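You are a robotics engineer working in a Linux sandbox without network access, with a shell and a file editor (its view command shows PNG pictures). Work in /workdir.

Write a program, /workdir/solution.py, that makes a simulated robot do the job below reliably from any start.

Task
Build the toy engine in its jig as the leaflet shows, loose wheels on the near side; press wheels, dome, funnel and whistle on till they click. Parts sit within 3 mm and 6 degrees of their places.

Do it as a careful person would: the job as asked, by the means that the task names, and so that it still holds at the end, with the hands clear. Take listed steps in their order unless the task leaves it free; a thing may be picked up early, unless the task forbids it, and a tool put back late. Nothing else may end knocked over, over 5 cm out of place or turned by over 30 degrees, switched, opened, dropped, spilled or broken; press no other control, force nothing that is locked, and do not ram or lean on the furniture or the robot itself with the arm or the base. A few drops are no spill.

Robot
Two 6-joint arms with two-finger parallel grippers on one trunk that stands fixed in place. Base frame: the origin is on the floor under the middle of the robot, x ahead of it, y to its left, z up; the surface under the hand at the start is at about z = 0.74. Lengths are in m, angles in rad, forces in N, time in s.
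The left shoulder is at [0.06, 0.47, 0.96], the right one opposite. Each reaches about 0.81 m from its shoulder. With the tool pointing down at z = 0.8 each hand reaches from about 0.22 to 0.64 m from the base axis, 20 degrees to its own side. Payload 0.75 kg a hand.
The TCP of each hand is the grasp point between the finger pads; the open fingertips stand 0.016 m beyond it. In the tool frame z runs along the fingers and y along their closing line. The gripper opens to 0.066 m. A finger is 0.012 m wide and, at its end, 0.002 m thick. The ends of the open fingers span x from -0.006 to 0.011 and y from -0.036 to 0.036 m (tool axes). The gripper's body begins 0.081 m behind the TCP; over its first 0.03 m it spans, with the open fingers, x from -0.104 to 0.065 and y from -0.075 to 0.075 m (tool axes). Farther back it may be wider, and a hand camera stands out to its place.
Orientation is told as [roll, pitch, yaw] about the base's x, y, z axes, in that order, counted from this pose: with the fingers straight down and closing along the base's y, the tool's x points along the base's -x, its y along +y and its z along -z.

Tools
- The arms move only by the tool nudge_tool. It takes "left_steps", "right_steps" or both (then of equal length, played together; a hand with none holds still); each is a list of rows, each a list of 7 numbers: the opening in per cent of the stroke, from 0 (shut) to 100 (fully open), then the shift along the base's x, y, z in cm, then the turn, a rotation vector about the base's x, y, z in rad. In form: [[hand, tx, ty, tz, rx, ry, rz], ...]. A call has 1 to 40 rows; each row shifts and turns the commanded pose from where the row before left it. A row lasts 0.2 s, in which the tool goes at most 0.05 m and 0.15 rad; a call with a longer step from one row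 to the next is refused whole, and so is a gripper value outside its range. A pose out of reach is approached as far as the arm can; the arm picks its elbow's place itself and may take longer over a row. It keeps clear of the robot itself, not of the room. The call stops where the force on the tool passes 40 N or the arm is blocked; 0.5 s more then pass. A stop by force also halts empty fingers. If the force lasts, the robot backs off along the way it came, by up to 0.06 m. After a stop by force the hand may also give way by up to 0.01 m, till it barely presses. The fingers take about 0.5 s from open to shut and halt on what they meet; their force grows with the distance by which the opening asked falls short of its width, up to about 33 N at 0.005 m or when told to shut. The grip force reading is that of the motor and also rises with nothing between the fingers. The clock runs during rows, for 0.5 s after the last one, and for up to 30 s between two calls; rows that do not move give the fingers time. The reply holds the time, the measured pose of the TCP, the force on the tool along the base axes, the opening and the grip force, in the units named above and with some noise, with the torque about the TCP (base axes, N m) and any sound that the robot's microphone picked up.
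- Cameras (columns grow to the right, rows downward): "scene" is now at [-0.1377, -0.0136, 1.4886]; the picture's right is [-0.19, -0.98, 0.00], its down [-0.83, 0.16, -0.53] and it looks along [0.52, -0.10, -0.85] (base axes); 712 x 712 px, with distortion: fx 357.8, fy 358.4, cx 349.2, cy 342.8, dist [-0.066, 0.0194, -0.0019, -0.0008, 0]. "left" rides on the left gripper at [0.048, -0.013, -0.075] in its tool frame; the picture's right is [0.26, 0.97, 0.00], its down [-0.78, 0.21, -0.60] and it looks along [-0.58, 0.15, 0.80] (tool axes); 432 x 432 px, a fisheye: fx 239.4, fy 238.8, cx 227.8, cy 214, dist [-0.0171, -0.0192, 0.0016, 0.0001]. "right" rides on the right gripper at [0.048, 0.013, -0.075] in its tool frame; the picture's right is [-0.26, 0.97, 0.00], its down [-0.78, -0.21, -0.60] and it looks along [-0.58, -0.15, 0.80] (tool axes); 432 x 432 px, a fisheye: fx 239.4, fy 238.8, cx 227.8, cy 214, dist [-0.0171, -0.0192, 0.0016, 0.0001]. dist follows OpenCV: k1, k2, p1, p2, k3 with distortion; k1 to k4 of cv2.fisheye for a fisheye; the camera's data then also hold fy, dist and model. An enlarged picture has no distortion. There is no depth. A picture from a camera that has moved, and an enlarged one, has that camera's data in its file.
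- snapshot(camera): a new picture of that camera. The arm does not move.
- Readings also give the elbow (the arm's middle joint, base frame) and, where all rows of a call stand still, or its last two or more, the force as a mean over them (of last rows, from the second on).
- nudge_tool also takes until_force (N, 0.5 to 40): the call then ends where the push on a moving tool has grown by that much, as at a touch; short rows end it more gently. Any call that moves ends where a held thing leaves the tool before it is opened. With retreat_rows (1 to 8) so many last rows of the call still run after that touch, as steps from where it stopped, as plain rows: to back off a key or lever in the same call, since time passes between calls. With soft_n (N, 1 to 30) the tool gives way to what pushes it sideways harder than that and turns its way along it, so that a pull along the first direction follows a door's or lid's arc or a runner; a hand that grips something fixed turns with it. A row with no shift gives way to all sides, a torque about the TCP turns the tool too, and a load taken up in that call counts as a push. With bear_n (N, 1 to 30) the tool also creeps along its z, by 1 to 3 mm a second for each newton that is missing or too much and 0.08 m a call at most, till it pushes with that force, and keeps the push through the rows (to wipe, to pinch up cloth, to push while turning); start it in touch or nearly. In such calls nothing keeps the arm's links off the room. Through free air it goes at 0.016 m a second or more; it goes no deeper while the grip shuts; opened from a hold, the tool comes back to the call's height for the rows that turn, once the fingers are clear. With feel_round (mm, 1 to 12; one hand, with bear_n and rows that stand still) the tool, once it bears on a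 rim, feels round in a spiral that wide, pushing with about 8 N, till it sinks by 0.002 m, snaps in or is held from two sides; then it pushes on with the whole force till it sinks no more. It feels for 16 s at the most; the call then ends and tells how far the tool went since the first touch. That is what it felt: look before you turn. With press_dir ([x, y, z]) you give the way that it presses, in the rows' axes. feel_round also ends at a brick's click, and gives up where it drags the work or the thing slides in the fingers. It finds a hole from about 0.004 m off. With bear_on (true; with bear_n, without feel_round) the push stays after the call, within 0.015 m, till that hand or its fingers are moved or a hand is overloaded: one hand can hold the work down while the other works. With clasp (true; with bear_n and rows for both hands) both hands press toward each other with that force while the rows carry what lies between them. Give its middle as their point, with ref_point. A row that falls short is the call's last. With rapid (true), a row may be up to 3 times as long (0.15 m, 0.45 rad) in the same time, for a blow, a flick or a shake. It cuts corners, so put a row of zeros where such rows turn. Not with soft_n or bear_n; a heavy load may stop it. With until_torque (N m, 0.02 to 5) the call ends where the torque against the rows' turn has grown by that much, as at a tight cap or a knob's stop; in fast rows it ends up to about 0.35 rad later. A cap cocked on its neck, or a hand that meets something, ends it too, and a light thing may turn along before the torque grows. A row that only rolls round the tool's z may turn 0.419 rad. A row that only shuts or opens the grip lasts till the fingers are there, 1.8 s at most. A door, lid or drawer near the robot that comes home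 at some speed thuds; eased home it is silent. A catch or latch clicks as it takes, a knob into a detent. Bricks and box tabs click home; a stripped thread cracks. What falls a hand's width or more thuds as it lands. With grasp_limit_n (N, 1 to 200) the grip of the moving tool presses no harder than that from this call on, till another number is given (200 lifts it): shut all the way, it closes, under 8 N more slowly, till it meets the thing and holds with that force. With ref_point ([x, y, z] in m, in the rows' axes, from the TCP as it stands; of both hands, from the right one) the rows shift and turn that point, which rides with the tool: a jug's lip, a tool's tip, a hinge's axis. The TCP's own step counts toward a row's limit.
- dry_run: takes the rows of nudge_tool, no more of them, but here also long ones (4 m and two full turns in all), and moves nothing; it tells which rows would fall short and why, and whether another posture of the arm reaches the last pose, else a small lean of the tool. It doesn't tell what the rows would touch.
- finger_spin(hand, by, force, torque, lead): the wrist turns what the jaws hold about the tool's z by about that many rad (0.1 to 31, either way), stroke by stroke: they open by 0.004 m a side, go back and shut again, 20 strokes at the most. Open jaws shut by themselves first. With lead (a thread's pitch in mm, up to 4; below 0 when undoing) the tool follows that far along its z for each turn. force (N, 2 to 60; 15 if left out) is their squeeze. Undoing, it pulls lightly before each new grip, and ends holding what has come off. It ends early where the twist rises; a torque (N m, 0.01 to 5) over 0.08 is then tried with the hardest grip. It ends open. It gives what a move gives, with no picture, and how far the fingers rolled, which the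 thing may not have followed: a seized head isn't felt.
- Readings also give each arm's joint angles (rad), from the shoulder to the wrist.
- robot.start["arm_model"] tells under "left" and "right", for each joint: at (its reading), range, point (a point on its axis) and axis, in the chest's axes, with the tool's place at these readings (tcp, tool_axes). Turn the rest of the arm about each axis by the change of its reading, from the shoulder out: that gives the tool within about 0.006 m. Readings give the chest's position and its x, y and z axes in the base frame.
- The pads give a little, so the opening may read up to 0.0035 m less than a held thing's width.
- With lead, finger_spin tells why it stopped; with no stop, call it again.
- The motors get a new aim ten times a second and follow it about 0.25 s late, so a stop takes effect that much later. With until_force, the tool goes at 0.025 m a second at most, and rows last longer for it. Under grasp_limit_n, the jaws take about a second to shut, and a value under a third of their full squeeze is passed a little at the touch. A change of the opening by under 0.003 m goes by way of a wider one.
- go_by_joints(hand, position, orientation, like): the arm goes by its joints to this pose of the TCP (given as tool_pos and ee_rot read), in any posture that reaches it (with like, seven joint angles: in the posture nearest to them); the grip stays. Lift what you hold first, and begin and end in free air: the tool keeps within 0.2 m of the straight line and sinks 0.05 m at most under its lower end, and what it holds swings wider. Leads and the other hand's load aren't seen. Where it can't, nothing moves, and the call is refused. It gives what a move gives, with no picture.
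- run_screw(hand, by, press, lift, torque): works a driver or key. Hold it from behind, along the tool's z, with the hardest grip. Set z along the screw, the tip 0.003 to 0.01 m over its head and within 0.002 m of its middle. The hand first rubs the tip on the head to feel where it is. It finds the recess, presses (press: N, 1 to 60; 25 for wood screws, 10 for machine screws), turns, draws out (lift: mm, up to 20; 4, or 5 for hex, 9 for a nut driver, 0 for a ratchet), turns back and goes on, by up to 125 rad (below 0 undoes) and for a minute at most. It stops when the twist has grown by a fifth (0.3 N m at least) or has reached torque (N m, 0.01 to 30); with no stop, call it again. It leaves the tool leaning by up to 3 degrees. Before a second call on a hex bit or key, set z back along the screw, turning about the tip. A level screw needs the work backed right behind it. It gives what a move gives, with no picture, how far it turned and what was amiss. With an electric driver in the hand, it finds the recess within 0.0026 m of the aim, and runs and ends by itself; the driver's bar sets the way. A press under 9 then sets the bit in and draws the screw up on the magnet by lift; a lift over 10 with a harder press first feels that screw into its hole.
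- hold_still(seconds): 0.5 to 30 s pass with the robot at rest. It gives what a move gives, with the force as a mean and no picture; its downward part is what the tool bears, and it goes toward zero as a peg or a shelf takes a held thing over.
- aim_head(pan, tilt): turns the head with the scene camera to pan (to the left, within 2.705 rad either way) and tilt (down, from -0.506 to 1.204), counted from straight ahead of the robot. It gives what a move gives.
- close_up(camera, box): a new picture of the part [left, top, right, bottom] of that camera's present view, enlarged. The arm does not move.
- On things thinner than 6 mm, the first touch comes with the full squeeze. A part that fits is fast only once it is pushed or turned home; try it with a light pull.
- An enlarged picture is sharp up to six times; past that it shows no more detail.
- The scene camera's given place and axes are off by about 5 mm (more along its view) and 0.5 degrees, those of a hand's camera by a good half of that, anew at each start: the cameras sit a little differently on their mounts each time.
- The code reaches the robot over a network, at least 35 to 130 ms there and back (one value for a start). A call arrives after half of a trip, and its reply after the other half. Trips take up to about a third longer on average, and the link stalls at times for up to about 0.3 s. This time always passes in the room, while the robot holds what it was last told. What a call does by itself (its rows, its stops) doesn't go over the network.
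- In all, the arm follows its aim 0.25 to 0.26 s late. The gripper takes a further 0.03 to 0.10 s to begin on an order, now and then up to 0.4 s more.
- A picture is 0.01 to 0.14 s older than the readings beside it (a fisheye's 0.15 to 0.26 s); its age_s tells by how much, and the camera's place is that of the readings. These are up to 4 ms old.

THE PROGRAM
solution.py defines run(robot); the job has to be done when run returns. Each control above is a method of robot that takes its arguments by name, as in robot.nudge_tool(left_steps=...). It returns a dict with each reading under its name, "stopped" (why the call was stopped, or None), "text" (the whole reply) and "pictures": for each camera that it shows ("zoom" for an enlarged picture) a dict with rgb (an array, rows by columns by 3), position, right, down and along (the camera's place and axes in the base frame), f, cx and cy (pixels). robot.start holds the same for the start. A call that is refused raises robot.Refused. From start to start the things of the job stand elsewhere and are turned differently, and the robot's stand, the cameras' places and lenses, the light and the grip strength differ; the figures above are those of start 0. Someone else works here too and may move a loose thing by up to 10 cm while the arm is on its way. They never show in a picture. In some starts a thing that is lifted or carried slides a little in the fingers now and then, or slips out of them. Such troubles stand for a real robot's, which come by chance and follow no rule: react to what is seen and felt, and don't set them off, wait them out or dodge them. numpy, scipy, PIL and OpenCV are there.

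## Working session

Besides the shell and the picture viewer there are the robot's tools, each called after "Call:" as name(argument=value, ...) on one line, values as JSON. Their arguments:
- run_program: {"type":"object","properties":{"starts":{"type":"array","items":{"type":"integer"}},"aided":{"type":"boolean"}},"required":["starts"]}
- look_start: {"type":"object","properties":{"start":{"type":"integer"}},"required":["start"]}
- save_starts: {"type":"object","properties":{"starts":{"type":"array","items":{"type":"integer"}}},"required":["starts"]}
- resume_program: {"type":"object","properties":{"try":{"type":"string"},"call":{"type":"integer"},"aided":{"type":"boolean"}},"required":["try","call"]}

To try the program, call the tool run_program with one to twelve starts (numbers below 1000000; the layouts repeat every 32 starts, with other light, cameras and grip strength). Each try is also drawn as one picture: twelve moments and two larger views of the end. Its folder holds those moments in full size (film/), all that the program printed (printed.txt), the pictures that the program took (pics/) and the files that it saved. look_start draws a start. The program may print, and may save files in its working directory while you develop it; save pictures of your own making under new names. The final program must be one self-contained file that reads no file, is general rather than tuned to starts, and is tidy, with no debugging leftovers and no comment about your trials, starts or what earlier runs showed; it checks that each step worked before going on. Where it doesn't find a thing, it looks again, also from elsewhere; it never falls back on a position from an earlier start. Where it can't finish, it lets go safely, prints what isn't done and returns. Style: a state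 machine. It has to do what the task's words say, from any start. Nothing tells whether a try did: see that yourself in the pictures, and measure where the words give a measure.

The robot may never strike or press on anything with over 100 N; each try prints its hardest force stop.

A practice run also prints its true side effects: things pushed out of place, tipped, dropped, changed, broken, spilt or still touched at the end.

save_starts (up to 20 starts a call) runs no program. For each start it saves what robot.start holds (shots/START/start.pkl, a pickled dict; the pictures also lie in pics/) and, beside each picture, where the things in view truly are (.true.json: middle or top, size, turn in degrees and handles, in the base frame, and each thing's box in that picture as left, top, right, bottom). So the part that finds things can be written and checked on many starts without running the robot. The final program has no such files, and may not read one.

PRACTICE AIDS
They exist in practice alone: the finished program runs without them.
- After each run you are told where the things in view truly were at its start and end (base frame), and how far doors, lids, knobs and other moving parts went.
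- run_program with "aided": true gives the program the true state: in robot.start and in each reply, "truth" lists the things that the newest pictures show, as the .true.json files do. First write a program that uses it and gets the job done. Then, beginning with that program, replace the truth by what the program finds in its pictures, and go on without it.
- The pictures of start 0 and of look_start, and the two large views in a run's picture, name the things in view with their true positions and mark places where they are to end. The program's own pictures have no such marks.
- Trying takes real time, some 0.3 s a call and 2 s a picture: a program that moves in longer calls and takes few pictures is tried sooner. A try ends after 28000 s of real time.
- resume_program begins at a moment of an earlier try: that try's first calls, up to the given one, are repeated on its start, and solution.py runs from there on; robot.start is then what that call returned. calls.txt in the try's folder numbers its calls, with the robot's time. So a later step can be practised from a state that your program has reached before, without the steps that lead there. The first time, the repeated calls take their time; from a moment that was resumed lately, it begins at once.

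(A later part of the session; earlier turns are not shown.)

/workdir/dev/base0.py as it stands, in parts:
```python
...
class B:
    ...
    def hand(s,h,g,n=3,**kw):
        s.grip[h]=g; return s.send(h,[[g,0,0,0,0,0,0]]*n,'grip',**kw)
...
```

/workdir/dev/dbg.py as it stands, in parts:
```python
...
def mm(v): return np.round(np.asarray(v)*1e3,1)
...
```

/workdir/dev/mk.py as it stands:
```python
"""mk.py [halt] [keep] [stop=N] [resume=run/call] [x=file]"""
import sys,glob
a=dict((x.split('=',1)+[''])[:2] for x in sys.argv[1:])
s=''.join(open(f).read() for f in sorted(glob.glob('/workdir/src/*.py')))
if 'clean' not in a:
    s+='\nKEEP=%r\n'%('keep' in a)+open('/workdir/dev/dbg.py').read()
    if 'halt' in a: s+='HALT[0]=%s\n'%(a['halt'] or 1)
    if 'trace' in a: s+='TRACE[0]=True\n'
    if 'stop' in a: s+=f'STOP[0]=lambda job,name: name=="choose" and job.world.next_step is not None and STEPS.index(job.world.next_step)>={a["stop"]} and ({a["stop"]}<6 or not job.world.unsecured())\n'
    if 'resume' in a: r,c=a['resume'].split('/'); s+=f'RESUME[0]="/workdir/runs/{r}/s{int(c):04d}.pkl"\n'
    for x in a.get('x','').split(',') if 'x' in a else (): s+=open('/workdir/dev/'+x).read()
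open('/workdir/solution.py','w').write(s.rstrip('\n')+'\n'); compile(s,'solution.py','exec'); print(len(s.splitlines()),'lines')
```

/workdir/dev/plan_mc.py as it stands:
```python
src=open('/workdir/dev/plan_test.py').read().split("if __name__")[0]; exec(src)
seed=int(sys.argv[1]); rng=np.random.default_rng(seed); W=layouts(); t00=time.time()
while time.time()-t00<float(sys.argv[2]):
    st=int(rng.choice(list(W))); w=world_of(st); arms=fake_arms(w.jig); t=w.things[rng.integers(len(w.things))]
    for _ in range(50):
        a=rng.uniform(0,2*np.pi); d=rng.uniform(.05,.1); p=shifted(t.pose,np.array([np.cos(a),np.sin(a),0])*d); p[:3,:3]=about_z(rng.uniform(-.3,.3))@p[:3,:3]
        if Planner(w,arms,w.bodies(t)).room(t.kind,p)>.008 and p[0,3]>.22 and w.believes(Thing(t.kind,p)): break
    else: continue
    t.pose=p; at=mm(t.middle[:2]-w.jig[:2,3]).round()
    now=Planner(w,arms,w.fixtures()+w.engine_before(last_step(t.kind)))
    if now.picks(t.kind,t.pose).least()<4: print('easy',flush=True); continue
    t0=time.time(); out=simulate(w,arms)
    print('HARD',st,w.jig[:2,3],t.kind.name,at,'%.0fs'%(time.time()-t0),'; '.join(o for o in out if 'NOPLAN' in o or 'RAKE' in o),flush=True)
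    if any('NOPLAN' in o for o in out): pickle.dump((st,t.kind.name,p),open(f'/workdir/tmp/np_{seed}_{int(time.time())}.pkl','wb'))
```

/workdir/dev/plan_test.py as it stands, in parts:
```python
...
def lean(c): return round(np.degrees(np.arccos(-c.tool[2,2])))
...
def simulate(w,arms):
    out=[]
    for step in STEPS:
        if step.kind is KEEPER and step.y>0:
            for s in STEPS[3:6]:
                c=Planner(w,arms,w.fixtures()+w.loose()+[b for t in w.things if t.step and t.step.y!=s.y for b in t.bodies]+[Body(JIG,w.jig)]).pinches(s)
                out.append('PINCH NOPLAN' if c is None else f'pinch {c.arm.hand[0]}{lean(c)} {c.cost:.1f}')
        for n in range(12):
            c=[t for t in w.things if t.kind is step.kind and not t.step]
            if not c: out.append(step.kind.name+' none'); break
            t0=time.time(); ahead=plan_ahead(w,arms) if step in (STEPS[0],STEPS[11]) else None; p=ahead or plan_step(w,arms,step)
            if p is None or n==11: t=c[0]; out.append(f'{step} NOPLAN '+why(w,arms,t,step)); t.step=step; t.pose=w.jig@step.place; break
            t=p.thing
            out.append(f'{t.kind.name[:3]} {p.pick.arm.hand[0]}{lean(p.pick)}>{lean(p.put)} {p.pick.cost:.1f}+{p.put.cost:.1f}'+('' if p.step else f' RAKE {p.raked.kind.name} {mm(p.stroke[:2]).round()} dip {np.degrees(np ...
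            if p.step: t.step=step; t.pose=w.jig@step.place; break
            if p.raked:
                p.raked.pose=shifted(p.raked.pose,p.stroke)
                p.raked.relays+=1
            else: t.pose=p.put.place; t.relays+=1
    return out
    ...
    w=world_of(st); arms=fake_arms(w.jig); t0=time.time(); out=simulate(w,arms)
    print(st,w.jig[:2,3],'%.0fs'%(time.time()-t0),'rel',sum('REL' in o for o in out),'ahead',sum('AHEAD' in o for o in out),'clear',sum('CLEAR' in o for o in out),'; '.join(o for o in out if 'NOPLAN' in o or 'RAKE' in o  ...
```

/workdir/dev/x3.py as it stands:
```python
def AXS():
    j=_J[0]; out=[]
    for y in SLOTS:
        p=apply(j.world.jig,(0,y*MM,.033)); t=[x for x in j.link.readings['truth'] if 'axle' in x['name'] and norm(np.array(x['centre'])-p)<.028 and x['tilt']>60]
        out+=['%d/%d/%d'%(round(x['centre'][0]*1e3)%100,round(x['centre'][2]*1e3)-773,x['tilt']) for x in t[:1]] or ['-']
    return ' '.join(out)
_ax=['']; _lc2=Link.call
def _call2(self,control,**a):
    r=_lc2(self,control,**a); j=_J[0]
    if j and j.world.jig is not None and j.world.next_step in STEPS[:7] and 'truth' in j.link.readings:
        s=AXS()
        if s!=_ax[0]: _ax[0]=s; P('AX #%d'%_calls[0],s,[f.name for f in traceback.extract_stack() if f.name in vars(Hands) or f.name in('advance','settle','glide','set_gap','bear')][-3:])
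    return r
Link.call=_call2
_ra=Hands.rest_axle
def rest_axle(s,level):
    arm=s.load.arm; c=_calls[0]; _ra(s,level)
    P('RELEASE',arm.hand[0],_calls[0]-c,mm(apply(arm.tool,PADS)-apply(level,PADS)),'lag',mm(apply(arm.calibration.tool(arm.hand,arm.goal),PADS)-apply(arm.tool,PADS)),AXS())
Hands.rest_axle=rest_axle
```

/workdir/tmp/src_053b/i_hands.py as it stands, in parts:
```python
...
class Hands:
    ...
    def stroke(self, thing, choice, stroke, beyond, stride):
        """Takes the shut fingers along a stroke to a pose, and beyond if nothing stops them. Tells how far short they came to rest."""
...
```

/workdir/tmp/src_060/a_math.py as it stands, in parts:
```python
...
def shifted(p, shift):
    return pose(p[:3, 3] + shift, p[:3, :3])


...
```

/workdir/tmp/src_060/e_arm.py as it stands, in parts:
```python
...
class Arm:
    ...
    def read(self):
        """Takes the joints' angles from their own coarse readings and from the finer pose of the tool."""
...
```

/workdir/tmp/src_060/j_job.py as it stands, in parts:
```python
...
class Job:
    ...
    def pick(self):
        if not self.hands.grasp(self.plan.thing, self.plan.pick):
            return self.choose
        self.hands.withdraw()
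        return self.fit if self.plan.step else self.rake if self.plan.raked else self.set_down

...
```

```bash
cd /workdir; python3 - <<'E'
s=open('dev/plan_test.py').read()
s=s.replace("""            t=p.thing
""","""            t=p.thing
            if p.put is None:
                out.append(f'{t.kind.name[:3]} {p.pick.arm.hand[0]}{lean(p.pick)} {p.pick.cost:.1f} DRAG {mm(p.stroke[:2]).round()} %.0fs'%(time.time()-t0)); t.pose=shifted(t.pose,p.stroke); t.relays+=1; continue
""")
s=s.replace("or 'RAKE' in o or","or 'RAKE' in o or 'DRAG' in o or")
open('dev/plan_test.py','w').write(s)
s=open('dev/plan_mc.py').read()
s=s.replace("or 'RAKE' in o","or 'RAKE' in o or 'DRAG' in o")
open('dev/plan_mc.py','w').write(s)
E
(nohup sh -c "Q=1 python3 dev/plan_test.py 1 0 2 3 4 5 6 7 9 10 11 12 25 27 28 29 30 > tmp/pt1.txt 2>&1; python3 dev/plan_mc.py 11 2000 > tmp/mc3.txt 2>&1" >/dev/null 2>&1 &)
(nohup sh -c "python3 dev/plan_mc.py 12 2300 > tmp/mc4.txt 2>&1" >/dev/null 2>&1 &)
python3 dev/mk.py halt=10 x=x2.py,x3.py,x_keep.py; python3 -c "import solution; print('ok')"; sleep 30; cat tmp/pt1.txt; tail -3 tmp/mc4.txt; cat dev/x_keep.py
```

```text
2893 lines
ok
{'axle': 48, 'wheel': 32, 'keeper': 126, 'buffer beam': 84, 'footplate': 131, 'boiler': 283, 'smokebox': 84, 'cab': 64, 'roof': 32, 'dome': 32, 'funnel': 54, 'whistle': 32} 1.3s
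1 [ 0.53 -0.01] 11s rel 5 ahead 1 clear 0 whe l43>43 3.7+1.1 AHEAD; buf l48 7.9 DRAG [ 28. 127.] 3s
0 [ 0.48 -0.2 ] 9s rel 3 ahead 1 clear 0 foo r34>34 1.4+0.8 AHEAD; whe r36>65 0.6+4.2
2 [0.43 0.05] 9s rel 2 ahead 0 clear 1 foo r12>12 1.6+0.7 CLEAR
easy
easy
easy
_hf=Hands.fit; _once=[0]
def _fit(s,step,choice):
    if step is STEPS[8] and not _once[0] and _calls[0]%3:
        _once[0]=1; a,c=step.aside,step.catches; step.aside=X*5*MM*(1 if _calls[0]%3==1 else -1); P('MISPLACE',mm(step.aside)); low=s.lower
        def lower(step,target,point):
            low(step,target,point); return -s.load.arm.miss(target,point)[2]<17.2*MM
        s.lower=lower
        try: return _hf(s,step,choice)
        finally: step.aside=a; del s.lower
    return _hf(s,step,choice)
Hands.fit=_fit
```

Call:
run_program(starts=[31,40,33,57,8,63,59,32,34,36,39,42], aided=true)

```text
start 31: the program ran to its end; ended at 2233 s after 1780 calls; force stops 2, the hardest at 56 N; side effects: none; picture: runs/060_start31/film.png
truly, at the start (base frame, m): wheeled axle middle [0.545, 0.025, 0.773], turned 129.0 degrees; walnut keeper middle [0.584, 0.256, 0.749], turned -39.0 degrees; wheeled axle middle [0.485, 0.244, 0.773], turned -42.0 degrees; walnut keeper middle [0.32, 0.063, 0.749], turned -99.0 degrees; wheeled axle middle [0.513, 0.396, 0.773], turned -118.0 degrees; walnut keeper middle [0.25, 0.385, 0.749], turned -158.0 degrees; yellow buffer beam middle [0.63, 0.026, 0.75], turned -172.0 degrees; yellow buffer beam middle [0.266, -0.001, 0.75], turned 61.0 degrees; walnut footplate middle [0.251, -0.167, 0.745], turned -86.0 degrees; green boiler middle [0.486, -0.458, 0.762], turned -91.0 degrees; black smokebox middle [0.33, -0.43, 0.762], turned 128.0 degrees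; blue cab middle [0.629, -0.175, 0.773], turned -135.0 degrees; white cab roof middle [0.358, -0.06, 0.745], turned -12.0 degrees; loose red wheel middle [0.369, 0.131, 0.746], turned 50.0 degrees; loose red wheel middle [0.326, 0.228, 0.746], turned -53.0 degrees; loose red wheel middle [0.371, 0.331, 0.746], turned -17.0 degrees
truly, at the end (base frame, m): wheeled axle middle [0.429, -0.103, 0.773], turned -90.0 degrees; wheeled axle middle [0.43, -0.051, 0.773], turned 90.0 degrees; wheeled axle middle [0.431, 0.001, 0.773], turned -90.0 degrees; yellow buffer beam middle [0.429, -0.161, 0.788], turned 91.0 degrees; yellow buffer beam middle [0.429, 0.059, 0.788], turned 90.0 degrees; walnut footplate middle [0.43, -0.051, 0.803], turned -90.0 degrees; green boiler middle [0.43, -0.051, 0.83], turned -90.0 degrees; black smokebox middle [0.429, -0.129, 0.83], turned -90.0 degrees; blue cab middle [0.43, 0.027, 0.841], turned -90.0 degrees; white cab roof middle [0.429, 0.027, 0.879], turned -72.0 degrees; loose red wheel middle [0.403, 0.001, 0.773], turned 90.0 degrees; loose red wheel middle [0.403, -0.051, 0.773], turned -90.0 degrees; loose red wheel middle [0.402, -0.103, 0.773], turned 90.0 degrees; yellow dome middle [0.429, -0.077, 0.864], turned -31.0 degrees; black funnel middle [0.429, -0.129, 0.874], turned -131.0 degrees; red whistle middle [0.429, 0.027, 0.898], turned -100.0 degrees
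Setback: the left arm was stopped: stopped in row 6 (left hand): the force on the tool passed its limit at 56 N (the readings are from after the stop); the commanded pose is now the measured one.
Setback: the left arm was stopped: stopped in row 3 (left hand): the force on the tool passed its limit at 56 N (the readings are from after the stop); the commanded pose is now the measured one.
Setback: the wheel at +0 mm has missed its axle.
Setback: the wheel at +52 mm does not show in its place.
The engine is built.

start 40: the program ran to its end; ended at 711 s after 372 calls; force stops 3, the hardest at 42 N; side effects: en frame was pushed out of place; picture: runs/060_start40/film.png
truly, at the start (base frame, m): wheeled axle middle [0.541, 0.361, 0.773], turned 130.0 degrees; walnut keeper middle [0.523, 0.16, 0.749], turned 174.0 degrees; wheeled axle middle [0.402, 0.193, 0.773], turned 144.0 degrees; walnut keeper middle [0.232, 0.18, 0.749], turned 56.0 degrees; wheeled axle middle [0.249, 0.266, 0.773], turned -94.0 degrees; walnut keeper middle [0.347, 0.094, 0.749], turned 30.0 degrees; yellow buffer beam middle [0.458, -0.01, 0.75], turned -178.0 degrees; yellow buffer beam middle [0.578, 0.09, 0.75], turned -24.0 degrees; walnut footplate middle [0.311, -0.09, 0.745], turned -103.0 degrees; green boiler middle [0.554, -0.256, 0.762], turned -102.0 degrees; black smokebox middle [0.492, -0.514, 0.762], turned 109.0 degrees; blue cab middle [0.316, -0.393, 0.773], turned 43.0 degrees; white cab roof middle [0.361, -0.278, 0.745], turned 152.0 degrees; loose red wheel middle [0.567, 0.005, 0.746], turned -154.0 degrees; loose red wheel middle [0.581, 0.269, 0.746], turned -10.0 degrees; loose red wheel middle [0.361, 0.287, 0.746], turned -33.0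 degrees
truly, at the end (base frame, m): wheeled axle middle [0.541, 0.361, 0.773], turned 130.0 degrees; walnut keeper middle [0.523, 0.16, 0.749], turned 174.0 degrees; wheeled axle middle [0.402, 0.193, 0.773], turned 144.0 degrees; walnut keeper middle [0.232, 0.18, 0.749], turned 56.0 degrees; wheeled axle middle [0.249, 0.266, 0.773], turned -94.0 degrees; walnut keeper middle [0.347, 0.094, 0.749], turned 30.0 degrees; yellow buffer beam middle [0.475, -0.009, 0.75], turned -26.0 degrees; yellow buffer beam middle [0.578, 0.09, 0.75], turned -24.0 degrees; walnut footplate middle [0.311, -0.09, 0.745], turned -103.0 degrees; green boiler middle [0.554, -0.256, 0.762], turned -102.0 degrees; black smokebox middle [0.492, -0.514, 0.762], turned 109.0 degrees; blue cab middle [0.316, -0.393, 0.773], turned 43.0 degrees; white cab roof middle [0.361, -0.278, 0.745], turned 152.0 degrees; loose red wheel middle [0.583, -0.007, 0.746], turned -162.0 degrees; loose red wheel middle [0.581, 0.269, 0.746], turned -10.0 degrees; loose red wheel middle [0.361, 0.287, 0.746], turned -33.0 degrees
Setback: something holds the left hand up.
Setback: something holds the right hand up.
Setback: something holds the right hand up.
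Setback: something holds the right hand up.
Setback: the right arm was stopped: stopped in row 4 (right hand): the force on the tool passed its limit at 40 N (the readings are from after the stop); the commanded pose is now the measured one.
Setback: something holds the right hand up.
Setback: the right arm was stopped: stopped in row 2 (right hand): the force on the tool passed its limit at 40 N (the readings are from after the stop); the commanded pose is now the measured one.
Setback: the right arm was stopped: stopped in row 4 (right hand): the force on the tool passed its limit at 42 N (the readings are from after the stop); the commanded pose is now the measured one.
Setback: something holds the left hand up.
Not done: the axle at +52 mm, the axle at +0 mm, the axle at -52 mm, the wheel at +0 mm, the wheel at +52 mm, the wheel at -52 mm, the keeper at +52 mm, the keeper at +0 mm, the keeper at -52 mm, the buffer beam at +110 mm, the buffer beam at -110 mm, the footplate at +0 mm, the boiler at +0 mm, the smokebox at -78 mm, the cab at +78 mm, the roof at +78 mm, the dome at -26 mm, the funnel at -78 mm, the whistle at +78 mm

start 33: the program ran to its end; ended at 2406 s after 1892 calls; force stops 0; side effects: none; picture: runs/060_start33/film.png
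truly, at the start (base frame, m): wheeled axle middle [0.618, -0.066, 0.773], turned 66.0 degrees; walnut keeper middle [0.584, 0.23, 0.749], turned -10.0 degrees; wheeled axle middle [0.42, 0.122, 0.773], turned -171.0 degrees; walnut keeper middle [0.441, 0.432, 0.749], turned -87.0 degrees; wheeled axle middle [0.446, 0.507, 0.773], turned -6.0 degrees; walnut keeper middle [0.529, 0.46, 0.749], turned -53.0 degrees; yellow buffer beam middle [0.588, 0.051, 0.75], turned 180.0 degrees; yellow buffer beam middle [0.441, 0.275, 0.75], turned -49.0 degrees; walnut footplate middle [0.42, -0.047, 0.745], turned -96.0 degrees; green boiler middle [0.626, -0.235, 0.762], turned 77.0 degrees; black smokebox middle [0.428, -0.427, 0.762], turned 47.0 degrees; blue cab middle [0.465, -0.223, 0.773], turned -142.0 degrees; white cab roof middle [0.732, -0.426, 0.745], turned -164.0 degrees; loose red wheel middle [0.65, 0.076, 0.746], turned 140.0 degrees; loose red wheel middle [0.633, 0.339, 0.746], turned -63.0 degrees; loose red wheel middle [0.52, 0.303, 0.746], turned -105.0 degrees
truly, at the end (base frame, m): wheeled axle middle [0.529, -0.052, 0.773], turned 90.0 degrees; wheeled axle middle [0.53, 0.0, 0.773], turned 90.0 degrees; wheeled axle middle [0.531, 0.052, 0.773], turned -90.0 degrees; yellow buffer beam middle [0.53, 0.11, 0.788], turned 90.0 degrees; yellow buffer beam middle [0.531, -0.111, 0.788], turned -90.0 degrees; walnut footplate middle [0.531, 0.0, 0.803], turned -90.0 degrees; green boiler middle [0.53, 0.0, 0.83], turned 90.0 degrees; black smokebox middle [0.53, -0.078, 0.83], turned -91.0 degrees; blue cab middle [0.53, 0.077, 0.841], turned -90.0 degrees; white cab roof middle [0.531, 0.078, 0.879], turned 143.0 degrees; loose red wheel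 middle [0.502, 0.0, 0.773], turned 90.0 degrees; loose red wheel middle [0.502, -0.052, 0.773], turned -90.0 degrees; loose red wheel middle [0.504, 0.052, 0.773], turned -90.0 degrees; yellow dome middle [0.531, -0.026, 0.864], turned -37.0 degrees; black funnel middle [0.53, -0.078, 0.874], turned -111.0 degrees; red whistle middle [0.531, 0.078, 0.898], turned -46.0 degrees
Setback: the keeper has slid too far in the fingers.
Setback: the cab at +78 mm does not go in.
The engine is built.

start 57: the program ran to its end; ended at 2291 s after 1714 calls; force stops 0; side effects: none; picture: runs/060_start57/film.png
truly, at the start (base frame, m): wheeled axle middle [0.33, 0.227, 0.773], turned -16.0 degrees; walnut keeper middle [0.399, 0.067, 0.749], turned -78.0 degrees; wheeled axle middle [0.605, 0.403, 0.773], turned -93.0 degrees; walnut keeper middle [0.318, 0.134, 0.749], turned 59.0 degrees; wheeled axle middle [0.409, 0.289, 0.773], turned 173.0 degrees; walnut keeper middle [0.35, 0.387, 0.749], turned -77.0 degrees; yellow buffer beam middle [0.564, 0.06, 0.75], turned 85.0 degrees; yellow buffer beam middle [0.334, 0.301, 0.75], turned 144.0 degrees; walnut footplate middle [0.342, -0.112, 0.745], turned 39.0 degrees; green boiler middle [0.587, -0.206, 0.762], turned -53.0 degrees; black smokebox middle [0.475, -0.426, 0.762], turned -105.0 degrees; blue cab middle [0.455, -0.279, 0.773], turned -132.0 degrees; white cab roof middle [0.572, -0.021, 0.745], turned -47.0 degrees; loose red wheel middle [0.624, 0.289, 0.746], turned 79.0 degrees; loose red wheel middle [0.498, 0.436, 0.746], turned 63.0 degrees; loose red wheel middle [0.355, 0.466, 0.746], turned -146.0 degrees
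truly, at the end (base frame, m): wheeled axle middle [0.481, 0.052, 0.773], turned -90.0 degrees; wheeled axle middle [0.48, -0.053, 0.773], turned 90.0 degrees; wheeled axle middle [0.479, -0.001, 0.773], turned -90.0 degrees; yellow buffer beam middle [0.479, -0.111, 0.788], turned 90.0 degrees; yellow buffer beam middle [0.48, 0.11, 0.788], turned -89.0 degrees; walnut footplate middle [0.479, -0.001, 0.803], turned 90.0 degrees; green boiler middle [0.479, -0.001, 0.83], turned 90.0 degrees; black smokebox middle [0.479, -0.079, 0.83], turned -90.0 degrees; blue cab middle [0.479, 0.077, 0.841], turned 0.0 degrees; white cab roof middle [0.479, 0.077, 0.879], turned -169.0 degrees; loose red wheel middle [0.453, -0.053, 0.773], turned -90.0 degrees; loose red wheel middle [0.453, 0.052, 0.773], turned 90.0 degrees; loose red wheel middle [0.452, -0.001, 0.773], turned -90.0 degrees; yellow dome middle [0.48, -0.027, 0.864], turned -114.0 degrees; black funnel middle [0.479, -0.079, 0.875], turned 35.0 degrees; red whistle middle [0.48, 0.077, 0.898], turned 73.0 degrees
Setback: the axle is not where it was.
Setback: the wheel at +0 mm does not go home.
The engine is built.

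start 8: the program ran to its end; ended at 3230 s after 1988 calls; force stops 0; side effects: none; picture: runs/060_start8/film.png
truly, at the start (base frame, m): wheeled axle middle [0.541, 0.361, 0.773], turned 130.0 degrees; walnut keeper middle [0.523, 0.16, 0.749], turned 174.0 degrees; wheeled axle middle [0.402, 0.193, 0.773], turned 144.0 degrees; walnut keeper middle [0.232, 0.18, 0.749], turned 56.0 degrees; wheeled axle middle [0.249, 0.266, 0.773], turned -94.0 degrees; walnut keeper middle [0.347, 0.094, 0.749], turned 30.0 degrees; yellow buffer beam middle [0.578, 0.09, 0.75], turned -24.0 degrees; walnut footplate middle [0.311, -0.09, 0.745], turned -103.0 degrees; green boiler middle [0.554, -0.256, 0.762], turned -102.0 degrees; black smokebox middle [0.492, -0.514, 0.762], turned 109.0 degrees; blue cab middle [0.316, -0.393, 0.773], turned 43.0 degrees; white cab roof middle [0.361, -0.278, 0.745], turned 152.0 degrees; loose red wheel middle [0.567, 0.005, 0.746], turned -154.0 degrees; loose red wheel middle [0.581, 0.269, 0.746], turned -10.0 degrees; loose red wheel middle [0.361, 0.287, 0.746], turned -33.0 degrees; yellow dome middle [0.439, -0.254, 0.752], turned 57.0 degrees
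truly, at the end (base frame, m): wheeled axle middle [0.431, 0.002, 0.773], turned 90.0 degrees; walnut keeper middle [0.431, -0.102, 0.788], turned 90.0 degrees; wheeled axle middle [0.428, -0.05, 0.773], turned 90.0 degrees; walnut keeper middle [0.43, 0.002, 0.788], turned -90.0 degrees; wheeled axle middle [0.431, -0.103, 0.773], turned -91.0 degrees; walnut keeper middle [0.428, -0.05, 0.788], turned 90.0 degrees; yellow buffer beam middle [0.513, -0.114, 0.748], turned 122.0 degrees; yellow buffer beam middle [0.429, 0.06, 0.788], turned -90.0 degrees; walnut footplate middle [0.312, -0.09, 0.745], turned -103.0 degrees; green boiler middle [0.611, -0.498, 0.762], turned -179.0 degrees; black smokebox middle [0.492, -0.514, 0.762], turned 109.0 degrees; blue cab middle [0.316, -0.393, 0.773], turned 43.0 degrees; white cab roof middle [0.361, -0.278, 0.745], turned 152.0 degrees; loose red wheel middle [0.403, -0.102, 0.773], turned -91.0 degrees; loose red wheel middle [0.403, 0.002, 0.773], turned -90.0 degrees; loose red wheel middle [0.401, -0.05, 0.773], turned 90.0 degrees
Setback: something holds the right hand up.
Setback: something holds the right hand up.
Setback: something holds the right hand up.
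Setback: the wheel at +52 mm does not show in its place.
Setback: the wheel at +52 mm does not show in its place.
Setback: the wheel at +52 mm does not show in its place.
Setback: the wheel has slid too far in the fingers.
Setback: the wheel does not lie as it was set down.
Setback: there is no way to fit the buffer beam at -110 mm.
Setback: there is no way to fit the buffer beam at -110 mm.

start 63: the program ran to its end; ended at 1808 s after 1478 calls; force stops 0; side effects: none; picture: runs/060_start63/film.png
truly, at the start (base frame, m): wheeled axle middle [0.545, 0.025, 0.773], turned 129.0 degrees; walnut keeper middle [0.584, 0.256, 0.749], turned -39.0 degrees; wheeled axle middle [0.485, 0.244, 0.773], turned -42.0 degrees; walnut keeper middle [0.32, 0.063, 0.749], turned -99.0 degrees; wheeled axle middle [0.513, 0.396, 0.773], turned -118.0 degrees; walnut keeper middle [0.25, 0.385, 0.749], turned -158.0 degrees; yellow buffer beam middle [0.63, 0.026, 0.75], turned -172.0 degrees; yellow buffer beam middle [0.266, -0.001, 0.75], turned 61.0 degrees; walnut footplate middle [0.251, -0.167, 0.745], turned -86.0 degrees; green boiler middle [0.486, -0.458, 0.762], turned -91.0 degrees; black smokebox middle [0.33, -0.43, 0.762], turned 128.0 degrees; blue cab middle [0.629, -0.175, 0.773], turned -135.0 degrees; white cab roof middle [0.358, -0.06, 0.745], turned -12.0 degrees; loose red wheel middle [0.369, 0.131, 0.746], turned 50.0 degrees; loose red wheel middle [0.326, 0.228, 0.746], turned -53.0 degrees; loose red wheel middle [0.371, 0.331, 0.746], turned -17.0 degrees
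truly, at the end (base frame, m): wheeled axle middle [0.43, -0.102, 0.773], turned -90.0 degrees; wheeled axle middle [0.429, -0.049, 0.773], turned 90.0 degrees; wheeled axle middle [0.431, 0.003, 0.773], turned -90.0 degrees; yellow buffer beam middle [0.43, -0.159, 0.788], turned 90.0 degrees; yellow buffer beam middle [0.43, 0.061, 0.788], turned 90.0 degrees; walnut footplate middle [0.43, -0.049, 0.803], turned -90.0 degrees; green boiler middle [0.43, -0.049, 0.83], turned 90.0 degrees; black smokebox middle [0.43, -0.127, 0.83], turned -90.0 degrees; blue cab middle [0.43, 0.028, 0.841], turned -90.0 degrees; white cab roof middle [0.43, 0.029, 0.879], turned -87.0 degrees; loose red wheel middle [0.403, -0.102, 0.773], turned -90.0 degrees; loose red wheel middle [0.403, 0.003, 0.773], turned -90.0 degrees; loose red wheel middle [0.402, -0.05, 0.773], turned 90.0 degrees; yellow dome middle [0.43, -0.075, 0.864], turned -18.0 degrees; black funnel middle [0.429, -0.127, 0.874], turned -101.0 degrees; red whistle middle [0.43, 0.029, 0.898], turned -101.0 degrees
The engine is built.

start 59: the program ran to its end; ended at 2328 s after 1560 calls; force stops 0; side effects: none; picture: runs/060_start59/film.png
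truly, at the start (base frame, m): wheeled axle middle [0.51, 0.386, 0.773], turned 173.0 degrees; walnut keeper middle [0.284, -0.023, 0.749], turned -58.0 degrees; wheeled axle middle [0.413, 0.39, 0.773], turned -47.0 degrees; walnut keeper middle [0.558, 0.077, 0.749], turned -79.0 degrees; wheeled axle middle [0.648, 0.175, 0.773], turned 143.0 degrees; walnut keeper middle [0.284, 0.419, 0.749], turned -73.0 degrees; yellow buffer beam middle [0.607, 0.244, 0.75], turned 93.0 degrees; yellow buffer beam middle [0.38, 0.029, 0.75], turned 50.0 degrees; walnut footplate middle [0.293, -0.281, 0.745], turned 87.0 degrees; green boiler middle [0.687, -0.281, 0.762], turned -152.0 degrees; black smokebox middle [0.357, -0.104, 0.762], turned -97.0 degrees; blue cab middle [0.438, -0.471, 0.773], turned -11.0 degrees; white cab roof middle [0.569, -0.024, 0.745], turned 173.0 degrees; loose red wheel middle [0.361, 0.113, 0.746], turned -40.0 degrees; loose red wheel middle [0.386, 0.202, 0.746], turned -171.0 degrees; loose red wheel middle [0.3, 0.241, 0.746], turned -26.0 degrees
truly, at the end (base frame, m): wheeled axle middle [0.478, -0.051, 0.773], turned -90.0 degrees; walnut keeper middle [0.474, -0.052, 0.796], turned -90.0 degrees; wheeled axle middle [0.481, 0.053, 0.773], turned -90.0 degrees; walnut keeper middle [0.479, 0.001, 0.788], turned 90.0 degrees; wheeled axle middle [0.48, 0.0, 0.773], turned -91.0 degrees; walnut keeper middle [0.481, 0.052, 0.788], turned 90.0 degrees; yellow buffer beam middle [0.607, 0.244, 0.75], turned 93.0 degrees; yellow buffer beam middle [0.38, 0.029, 0.75], turned 50.0 degrees; walnut footplate middle [0.294, -0.28, 0.745], turned 87.0 degrees; green boiler middle [0.687, -0.281, 0.762], turned -152.0 degrees; black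 smokebox middle [0.602, -0.449, 0.762], turned -179.0 degrees; blue cab middle [0.438, -0.471, 0.773], turned -11.0 degrees; white cab roof middle [0.262, 0.145, 0.745], turned -144.0 degrees; loose red wheel middle [0.451, -0.051, 0.773], turned 90.0 degrees; loose red wheel middle [0.454, 0.053, 0.773], turned -90.0 degrees; loose red wheel middle [0.453, 0.001, 0.773], turned 89.0 degrees
Setback: the axle at +0 mm does not show in its place.
Setback: the keeper at -52 mm does not go home.
Setback: the keeper at -52 mm does not go home.
Setback: the keeper at -52 mm does not go home.
Setback: the keeper is not where it was.
Setback: the keeper is not where it was.
Setback: there is no way to fit the keeper at -52 mm.
Setback: the keeper at -52 mm does not go home.
Setback: there is no way to fit the keeper at -52 mm.
Setback: the keeper is not where it was.

start 32: the program ran to its end; ended at 1911 s after 1566 calls; force stops 0; side effects: none; picture: runs/060_start32/film.png
truly, at the start (base frame, m): wheeled axle middle [0.33, 0.175, 0.773], turned 126.0 degrees; walnut keeper middle [0.328, 0.112, 0.749], turned 113.0 degrees; wheeled axle middle [0.679, 0.133, 0.773], turned 136.0 degrees; walnut keeper middle [0.465, -0.011, 0.749], turned -7.0 degrees; wheeled axle middle [0.462, 0.298, 0.773], turned -92.0 degrees; walnut keeper middle [0.376, -0.132, 0.749], turned 131.0 degrees; yellow buffer beam middle [0.377, -0.068, 0.75], turned 43.0 degrees; yellow buffer beam middle [0.39, 0.045, 0.75], turned 83.0 degrees; walnut footplate middle [0.632, -0.193, 0.745], turned -82.0 degrees; green boiler middle [0.649, -0.425, 0.762], turned 168.0 degrees; black smokebox middle [0.55, -0.584, 0.762], turned 65.0 degrees; blue cab middle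 [0.379, -0.497, 0.773], turned 81.0 degrees; white cab roof middle [0.382, -0.269, 0.745], turned 114.0 degrees; loose red wheel middle [0.569, -0.018, 0.746], turned 91.0 degrees; loose red wheel middle [0.428, 0.121, 0.746], turned 128.0 degrees; loose red wheel middle [0.596, 0.125, 0.746], turned -84.0 degrees
truly, at the end (base frame, m): wheeled axle middle [0.482, -0.252, 0.773], turned -90.0 degrees; wheeled axle middle [0.481, -0.148, 0.773], turned 91.0 degrees; wheeled axle middle [0.48, -0.2, 0.773], turned -90.0 degrees; walnut keeper middle [0.48, -0.148, 0.788], turned 90.0 degrees; yellow buffer beam middle [0.48, -0.09, 0.788], turned -90.0 degrees; yellow buffer beam middle [0.481, -0.31, 0.788], turned 91.0 degrees; walnut footplate middle [0.48, -0.2, 0.803], turned 91.0 degrees; green boiler middle [0.48, -0.2, 0.83], turned -90.0 degrees; black smokebox middle [0.481, -0.278, 0.83], turned 91.0 degrees; blue cab middle [0.48, -0.122, 0.841], turned 1.0 degrees; white cab roof middle [0.479, -0.122, 0.879], turned 145.0 degrees; loose red wheel middle [0.454, -0.252, 0.773], turned -90.0 degrees; loose red wheel middle [0.453, -0.2, 0.773], turned -90.0 degrees; loose red wheel middle [0.453, -0.148, 0.773], turned 91.0 degrees; yellow dome middle [0.48, -0.226, 0.864], turned 56.0 degrees; black funnel middle [0.48, -0.278, 0.874], turned -126.0 degrees
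Setback: the left arm was stopped: stopped in row 1 (left hand): the held thing left the tool; the commanded pose is now the measured one.
Setback: the right arm was stopped: stopped in row 6 (right hand): the held thing left the tool; the commanded pose is now the measured one.
The engine is built.

start 34: the program ran to its end; ended at 1726 s after 1409 calls; force stops 0; side effects: none; picture: runs/060_start34/film.png
truly, at the start (base frame, m): wheeled axle middle [0.457, 0.401, 0.773], turned 84.0 degrees; walnut keeper middle [0.491, 0.021, 0.749], turned -24.0 degrees; wheeled axle middle [0.237, 0.131, 0.773], turned 111.0 degrees; walnut keeper middle [0.35, 0.175, 0.749], turned 2.0 degrees; wheeled axle middle [0.608, 0.422, 0.773], turned 151.0 degrees; walnut keeper middle [0.245, 0.276, 0.749], turned -30.0 degrees; yellow buffer beam middle [0.511, 0.129, 0.75], turned -133.0 degrees; yellow buffer beam middle [0.439, 0.504, 0.75], turned -76.0 degrees; walnut footplate middle [0.35, -0.026, 0.745], turned 87.0 degrees; green boiler middle [0.519, -0.059, 0.762], turned -2.0 degrees; black smokebox middle [0.432, -0.339, 0.762], turned 95.0 degrees; blue cab middle [0.286, -0.398, 0.773], turned 4.0 degrees; white cab roof middle [0.557, -0.368, 0.745], turned -17.0 degrees; loose red wheel middle [0.625, 0.309, 0.746], turned -55.0 degrees; loose red wheel middle [0.359, 0.344, 0.746], turned 138.0 degrees; loose red wheel middle [0.331, 0.454, 0.746], turned -172.0 degrees
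truly, at the end (base frame, m): wheeled axle middle [0.43, 0.051, 0.773], turned 90.0 degrees; wheeled axle middle [0.429, 0.103, 0.773], turned 90.0 degrees; wheeled axle middle [0.432, -0.001, 0.773], turned 90.0 degrees; yellow buffer beam middle [0.431, -0.06, 0.788], turned -90.0 degrees; yellow buffer beam middle [0.43, 0.162, 0.788], turned -88.0 degrees; walnut footplate middle [0.43, 0.051, 0.803], turned -90.0 degrees; green boiler middle [0.431, 0.051, 0.83], turned -90.0 degrees; black smokebox middle [0.431, -0.027, 0.83], turned 89.0 degrees; blue cab middle [0.43, 0.129, 0.841], turned 1.0 degrees; white cab roof middle [0.43, 0.129, 0.879], turned -22.0 degrees; loose red wheel middle [0.404, -0.001, 0.773], turned -90.0 degrees; loose red wheel middle [0.402, 0.103, 0.773], turned 90.0 degrees; loose red wheel middle [0.402, 0.051, 0.773], turned 90.0 degrees; yellow dome middle [0.43, 0.025, 0.864], turned -53.0 degrees; black funnel middle [0.431, -0.027, 0.874], turned -31.0 degrees; red whistle middle [0.43, 0.129, 0.898], turned 113.0 degrees
The engine is built.

start 36: the program ran to its end; ended at 1848 s after 1568 calls; force stops 0; side effects: none; picture: runs/060_start36/film.png
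truly, at the start (base frame, m): wheeled axle middle [0.247, 0.157, 0.773], turned 136.0 degrees; walnut keeper middle [0.268, -0.26, 0.749], turned 47.0 degrees; wheeled axle middle [0.458, 0.253, 0.773], turned -13.0 degrees; walnut keeper middle [0.398, 0.063, 0.749], turned -20.0 degrees; wheeled axle middle [0.42, 0.345, 0.773], turned 151.0 degrees; walnut keeper middle [0.548, -0.02, 0.749], turned -146.0 degrees; yellow buffer beam middle [0.236, 0.067, 0.75], turned -17.0 degrees; yellow buffer beam middle [0.594, -0.122, 0.75], turned 84.0 degrees; walnut footplate middle [0.324, -0.087, 0.745], turned -95.0 degrees; green boiler middle [0.668, -0.414, 0.762], turned -119.0 degrees; black smokebox middle [0.242, -0.593, 0.762], turned 157.0 degrees; blue cab middle [0.583, -0.182, 0.773], turned -75.0 degrees; white cab roof middle [0.489, -0.497, 0.745], turned 30.0 degrees; loose red wheel middle [0.506, 0.12, 0.746], turned 81.0 degrees; loose red wheel middle [0.333, 0.111, 0.746], turned -104.0 degrees; loose red wheel middle [0.578, 0.094, 0.746], turned -13.0 degrees
truly, at the end (base frame, m): wheeled axle middle [0.43, -0.097, 0.773], turned -90.0 degrees; walnut keeper middle [0.429, -0.098, 0.788], turned -90.0 degrees; wheeled axle middle [0.43, -0.202, 0.773], turned 90.0 degrees; walnut keeper middle [0.43, -0.15, 0.788], turned -90.0 degrees; wheeled axle middle [0.431, -0.149, 0.773], turned -90.0 degrees; walnut keeper middle [0.431, -0.201, 0.788], turned -90.0 degrees; yellow buffer beam middle [0.43, -0.039, 0.788], turned 90.0 degrees; yellow buffer beam middle [0.431, -0.26, 0.788], turned 90.0 degrees; walnut footplate middle [0.43, -0.15, 0.803], turned -90.0 degrees; green boiler middle [0.431, -0.149, 0.83], turned 90.0 degrees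; black smokebox middle [0.431, -0.227, 0.83], turned 90.0 degrees; blue cab middle [0.43, -0.071, 0.841], turned 1.0 degrees; white cab roof middle [0.43, -0.071, 0.879], turned 124.0 degrees; loose red wheel middle [0.403, -0.097, 0.773], turned 90.0 degrees; loose red wheel middle [0.403, -0.149, 0.773], turned 90.0 degrees; loose red wheel middle [0.402, -0.202, 0.773], turned -91.0 degrees
Setback: the keeper at +52 mm does not go in.
The engine is built.

start 39: the program ran to its end; ended at 1727 s after 1471 calls; force stops 0; side effects: none; picture: runs/060_start39/film.png
truly, at the start (base frame, m): wheeled axle middle [0.31, 0.381, 0.773], turned -77.0 degrees; walnut keeper middle [0.563, 0.323, 0.749], turned -35.0 degrees; wheeled axle middle [0.55, 0.217, 0.773], turned -31.0 degrees; walnut keeper middle [0.568, 0.38, 0.749], turned 115.0 degrees; wheeled axle middle [0.71, 0.392, 0.773], turned 23.0 degrees; walnut keeper middle [0.621, 0.316, 0.749], turned -14.0 degrees; yellow buffer beam middle [0.291, 0.584, 0.75], turned -118.0 degrees; yellow buffer beam middle [0.392, 0.174, 0.75], turned -170.0 degrees; walnut footplate middle [0.303, 0.012, 0.745], turned -94.0 degrees; green boiler middle [0.611, 0.115, 0.762], turned 127.0 degrees; black smokebox middle [0.591, -0.149, 0.762], turned 48.0 degrees; blue cab middle [0.333, -0.376, 0.773], turned 179.0 degrees; white cab roof middle [0.604, -0.339, 0.745], turned 136.0 degrees; loose red wheel middle [0.4, 0.268, 0.746], turned -57.0 degrees; loose red wheel middle [0.422, 0.356, 0.746], turned 92.0 degrees; loose red wheel middle [0.509, 0.437, 0.746], turned 15.0 degrees
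truly, at the end (base frame, m): wheeled axle middle [0.482, 0.152, 0.773], turned -90.0 degrees; wheeled axle middle [0.48, 0.099, 0.773], turned -91.0 degrees; wheeled axle middle [0.481, 0.047, 0.773], turned -90.0 degrees; yellow buffer beam middle [0.48, 0.21, 0.788], turned -90.0 degrees; yellow buffer beam middle [0.48, -0.011, 0.788], turned 90.0 degrees; walnut footplate middle [0.48, 0.099, 0.803], turned 90.0 degrees; green boiler middle [0.48, 0.099, 0.83], turned 89.0 degrees; black smokebox middle [0.48, 0.022, 0.83], turned 90.0 degrees; blue cab middle [0.48, 0.177, 0.841], turned 89.0 degrees; white cab roof middle [0.48, 0.177, 0.879], turned -121.0 degrees; loose red wheel middle [0.454, 0.047, 0.773], turned -90.0 degrees; loose red wheel middle [0.453, 0.099, 0.773], turned 89.0 degrees; loose red wheel middle [0.454, 0.152, 0.773], turned -91.0 degrees; yellow dome middle [0.48, 0.073, 0.864], turned 43.0 degrees; black funnel middle [0.48, 0.021, 0.874], turned -70.0 degrees; red whistle middle [0.48, 0.177, 0.898], turned -151.0 degrees
Setback: the left arm was stopped: stopped in row 4 (left hand): the held thing left the tool; the commanded pose is now the measured one.
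The engine is built.

start 42: the program ran to its end; ended at 2448 s after 1616 calls; force stops 0; side effects: none; picture: runs/060_start42/film.png
truly, at the start (base frame, m): wheeled axle middle [0.315, 0.244, 0.773], turned -114.0 degrees; walnut keeper middle [0.575, 0.068, 0.749], turned -42.0 degrees; wheeled axle middle [0.603, 0.321, 0.773], turned -143.0 degrees; walnut keeper middle [0.52, 0.292, 0.749], turned -32.0 degrees; wheeled axle middle [0.466, 0.159, 0.773], turned 66.0 degrees; walnut keeper middle [0.28, -0.015, 0.749], turned 77.0 degrees; yellow buffer beam middle [0.618, -0.002, 0.75], turned -32.0 degrees; yellow buffer beam middle [0.318, 0.135, 0.75], turned -25.0 degrees; walnut footplate middle [0.328, -0.157, 0.745], turned 51.0 degrees; green boiler middle [0.648, -0.107, 0.762], turned -66.0 degrees; black smokebox middle [0.622, -0.389, 0.762], turned -146.0 degrees; blue cab middle [0.508, -0.564, 0.773], turned -6.0 degrees; white cab roof middle [0.531, -0.476, 0.745], turned -163.0 degrees; loose red wheel middle [0.384, 0.157, 0.746], turned 101.0 degrees; loose red wheel middle [0.553, 0.219, 0.746], turned 39.0 degrees; loose red wheel middle [0.443, 0.236, 0.746], turned 18.0 degrees
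truly, at the end (base frame, m): wheeled axle middle [0.482, -0.047, 0.773], turned -90.0 degrees; walnut keeper middle [0.481, -0.099, 0.788], turned -90.0 degrees; wheeled axle middle [0.482, -0.151, 0.773], turned -90.0 degrees; walnut keeper middle [0.479, -0.151, 0.795], turned -90.0 degrees; wheeled axle middle [0.481, -0.099, 0.773], turned -90.0 degrees; walnut keeper middle [0.483, -0.047, 0.788], turned 90.0 degrees; yellow buffer beam middle [0.642, -0.549, 0.75], turned -150.0 degrees; yellow buffer beam middle [0.318, 0.135, 0.75], turned -25.0 degrees; walnut footplate middle [0.328, -0.157, 0.745], turned 51.0 degrees; green boiler middle [0.359, -0.547, 0.762], turned -50.0 degrees; black smokebox middle [0.622, -0.389, 0.762], turned -146.0 degrees; blue cab middle [0.508, -0.564, 0.773], turned -6.0 degrees; white cab roof middle [0.531, -0.476, 0.745], turned -163.0 degrees; loose red wheel middle [0.455, -0.047, 0.773], turned 90.0 degrees; loose red wheel middle [0.455, -0.151, 0.773], turned 90.0 degrees; loose red wheel middle [0.454, -0.1, 0.773], turned 90.0 degrees
Setback: the keeper at -52 mm does not show in its place.
Setback: there is no way to fit the keeper at -52 mm.
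Setback: the keeper is not where it was.
Setback: the keeper is not where it was.
Setback: the keeper is not where it was.
Setback: there is no way to fit the keeper at -52 mm.
Setback: there is no way to fit the keeper at -52 mm.
Setback: there is no way to fit the keeper at -52 mm.
Setback: there is no way to fit the keeper at -52 mm.
Setback: there is no way to fit the keeper at -52 mm.
Not done: the keeper at -52 mm, the buffer beam at +110 mm, the buffer beam at -110 mm, the footplate at +0 mm, the boiler at +0 mm, the smokebox at -78 mm, the cab at +78 mm, the roof at +78 mm, the dome at -26 mm, the funnel at -78 mm, the whistle at +78 mm
```

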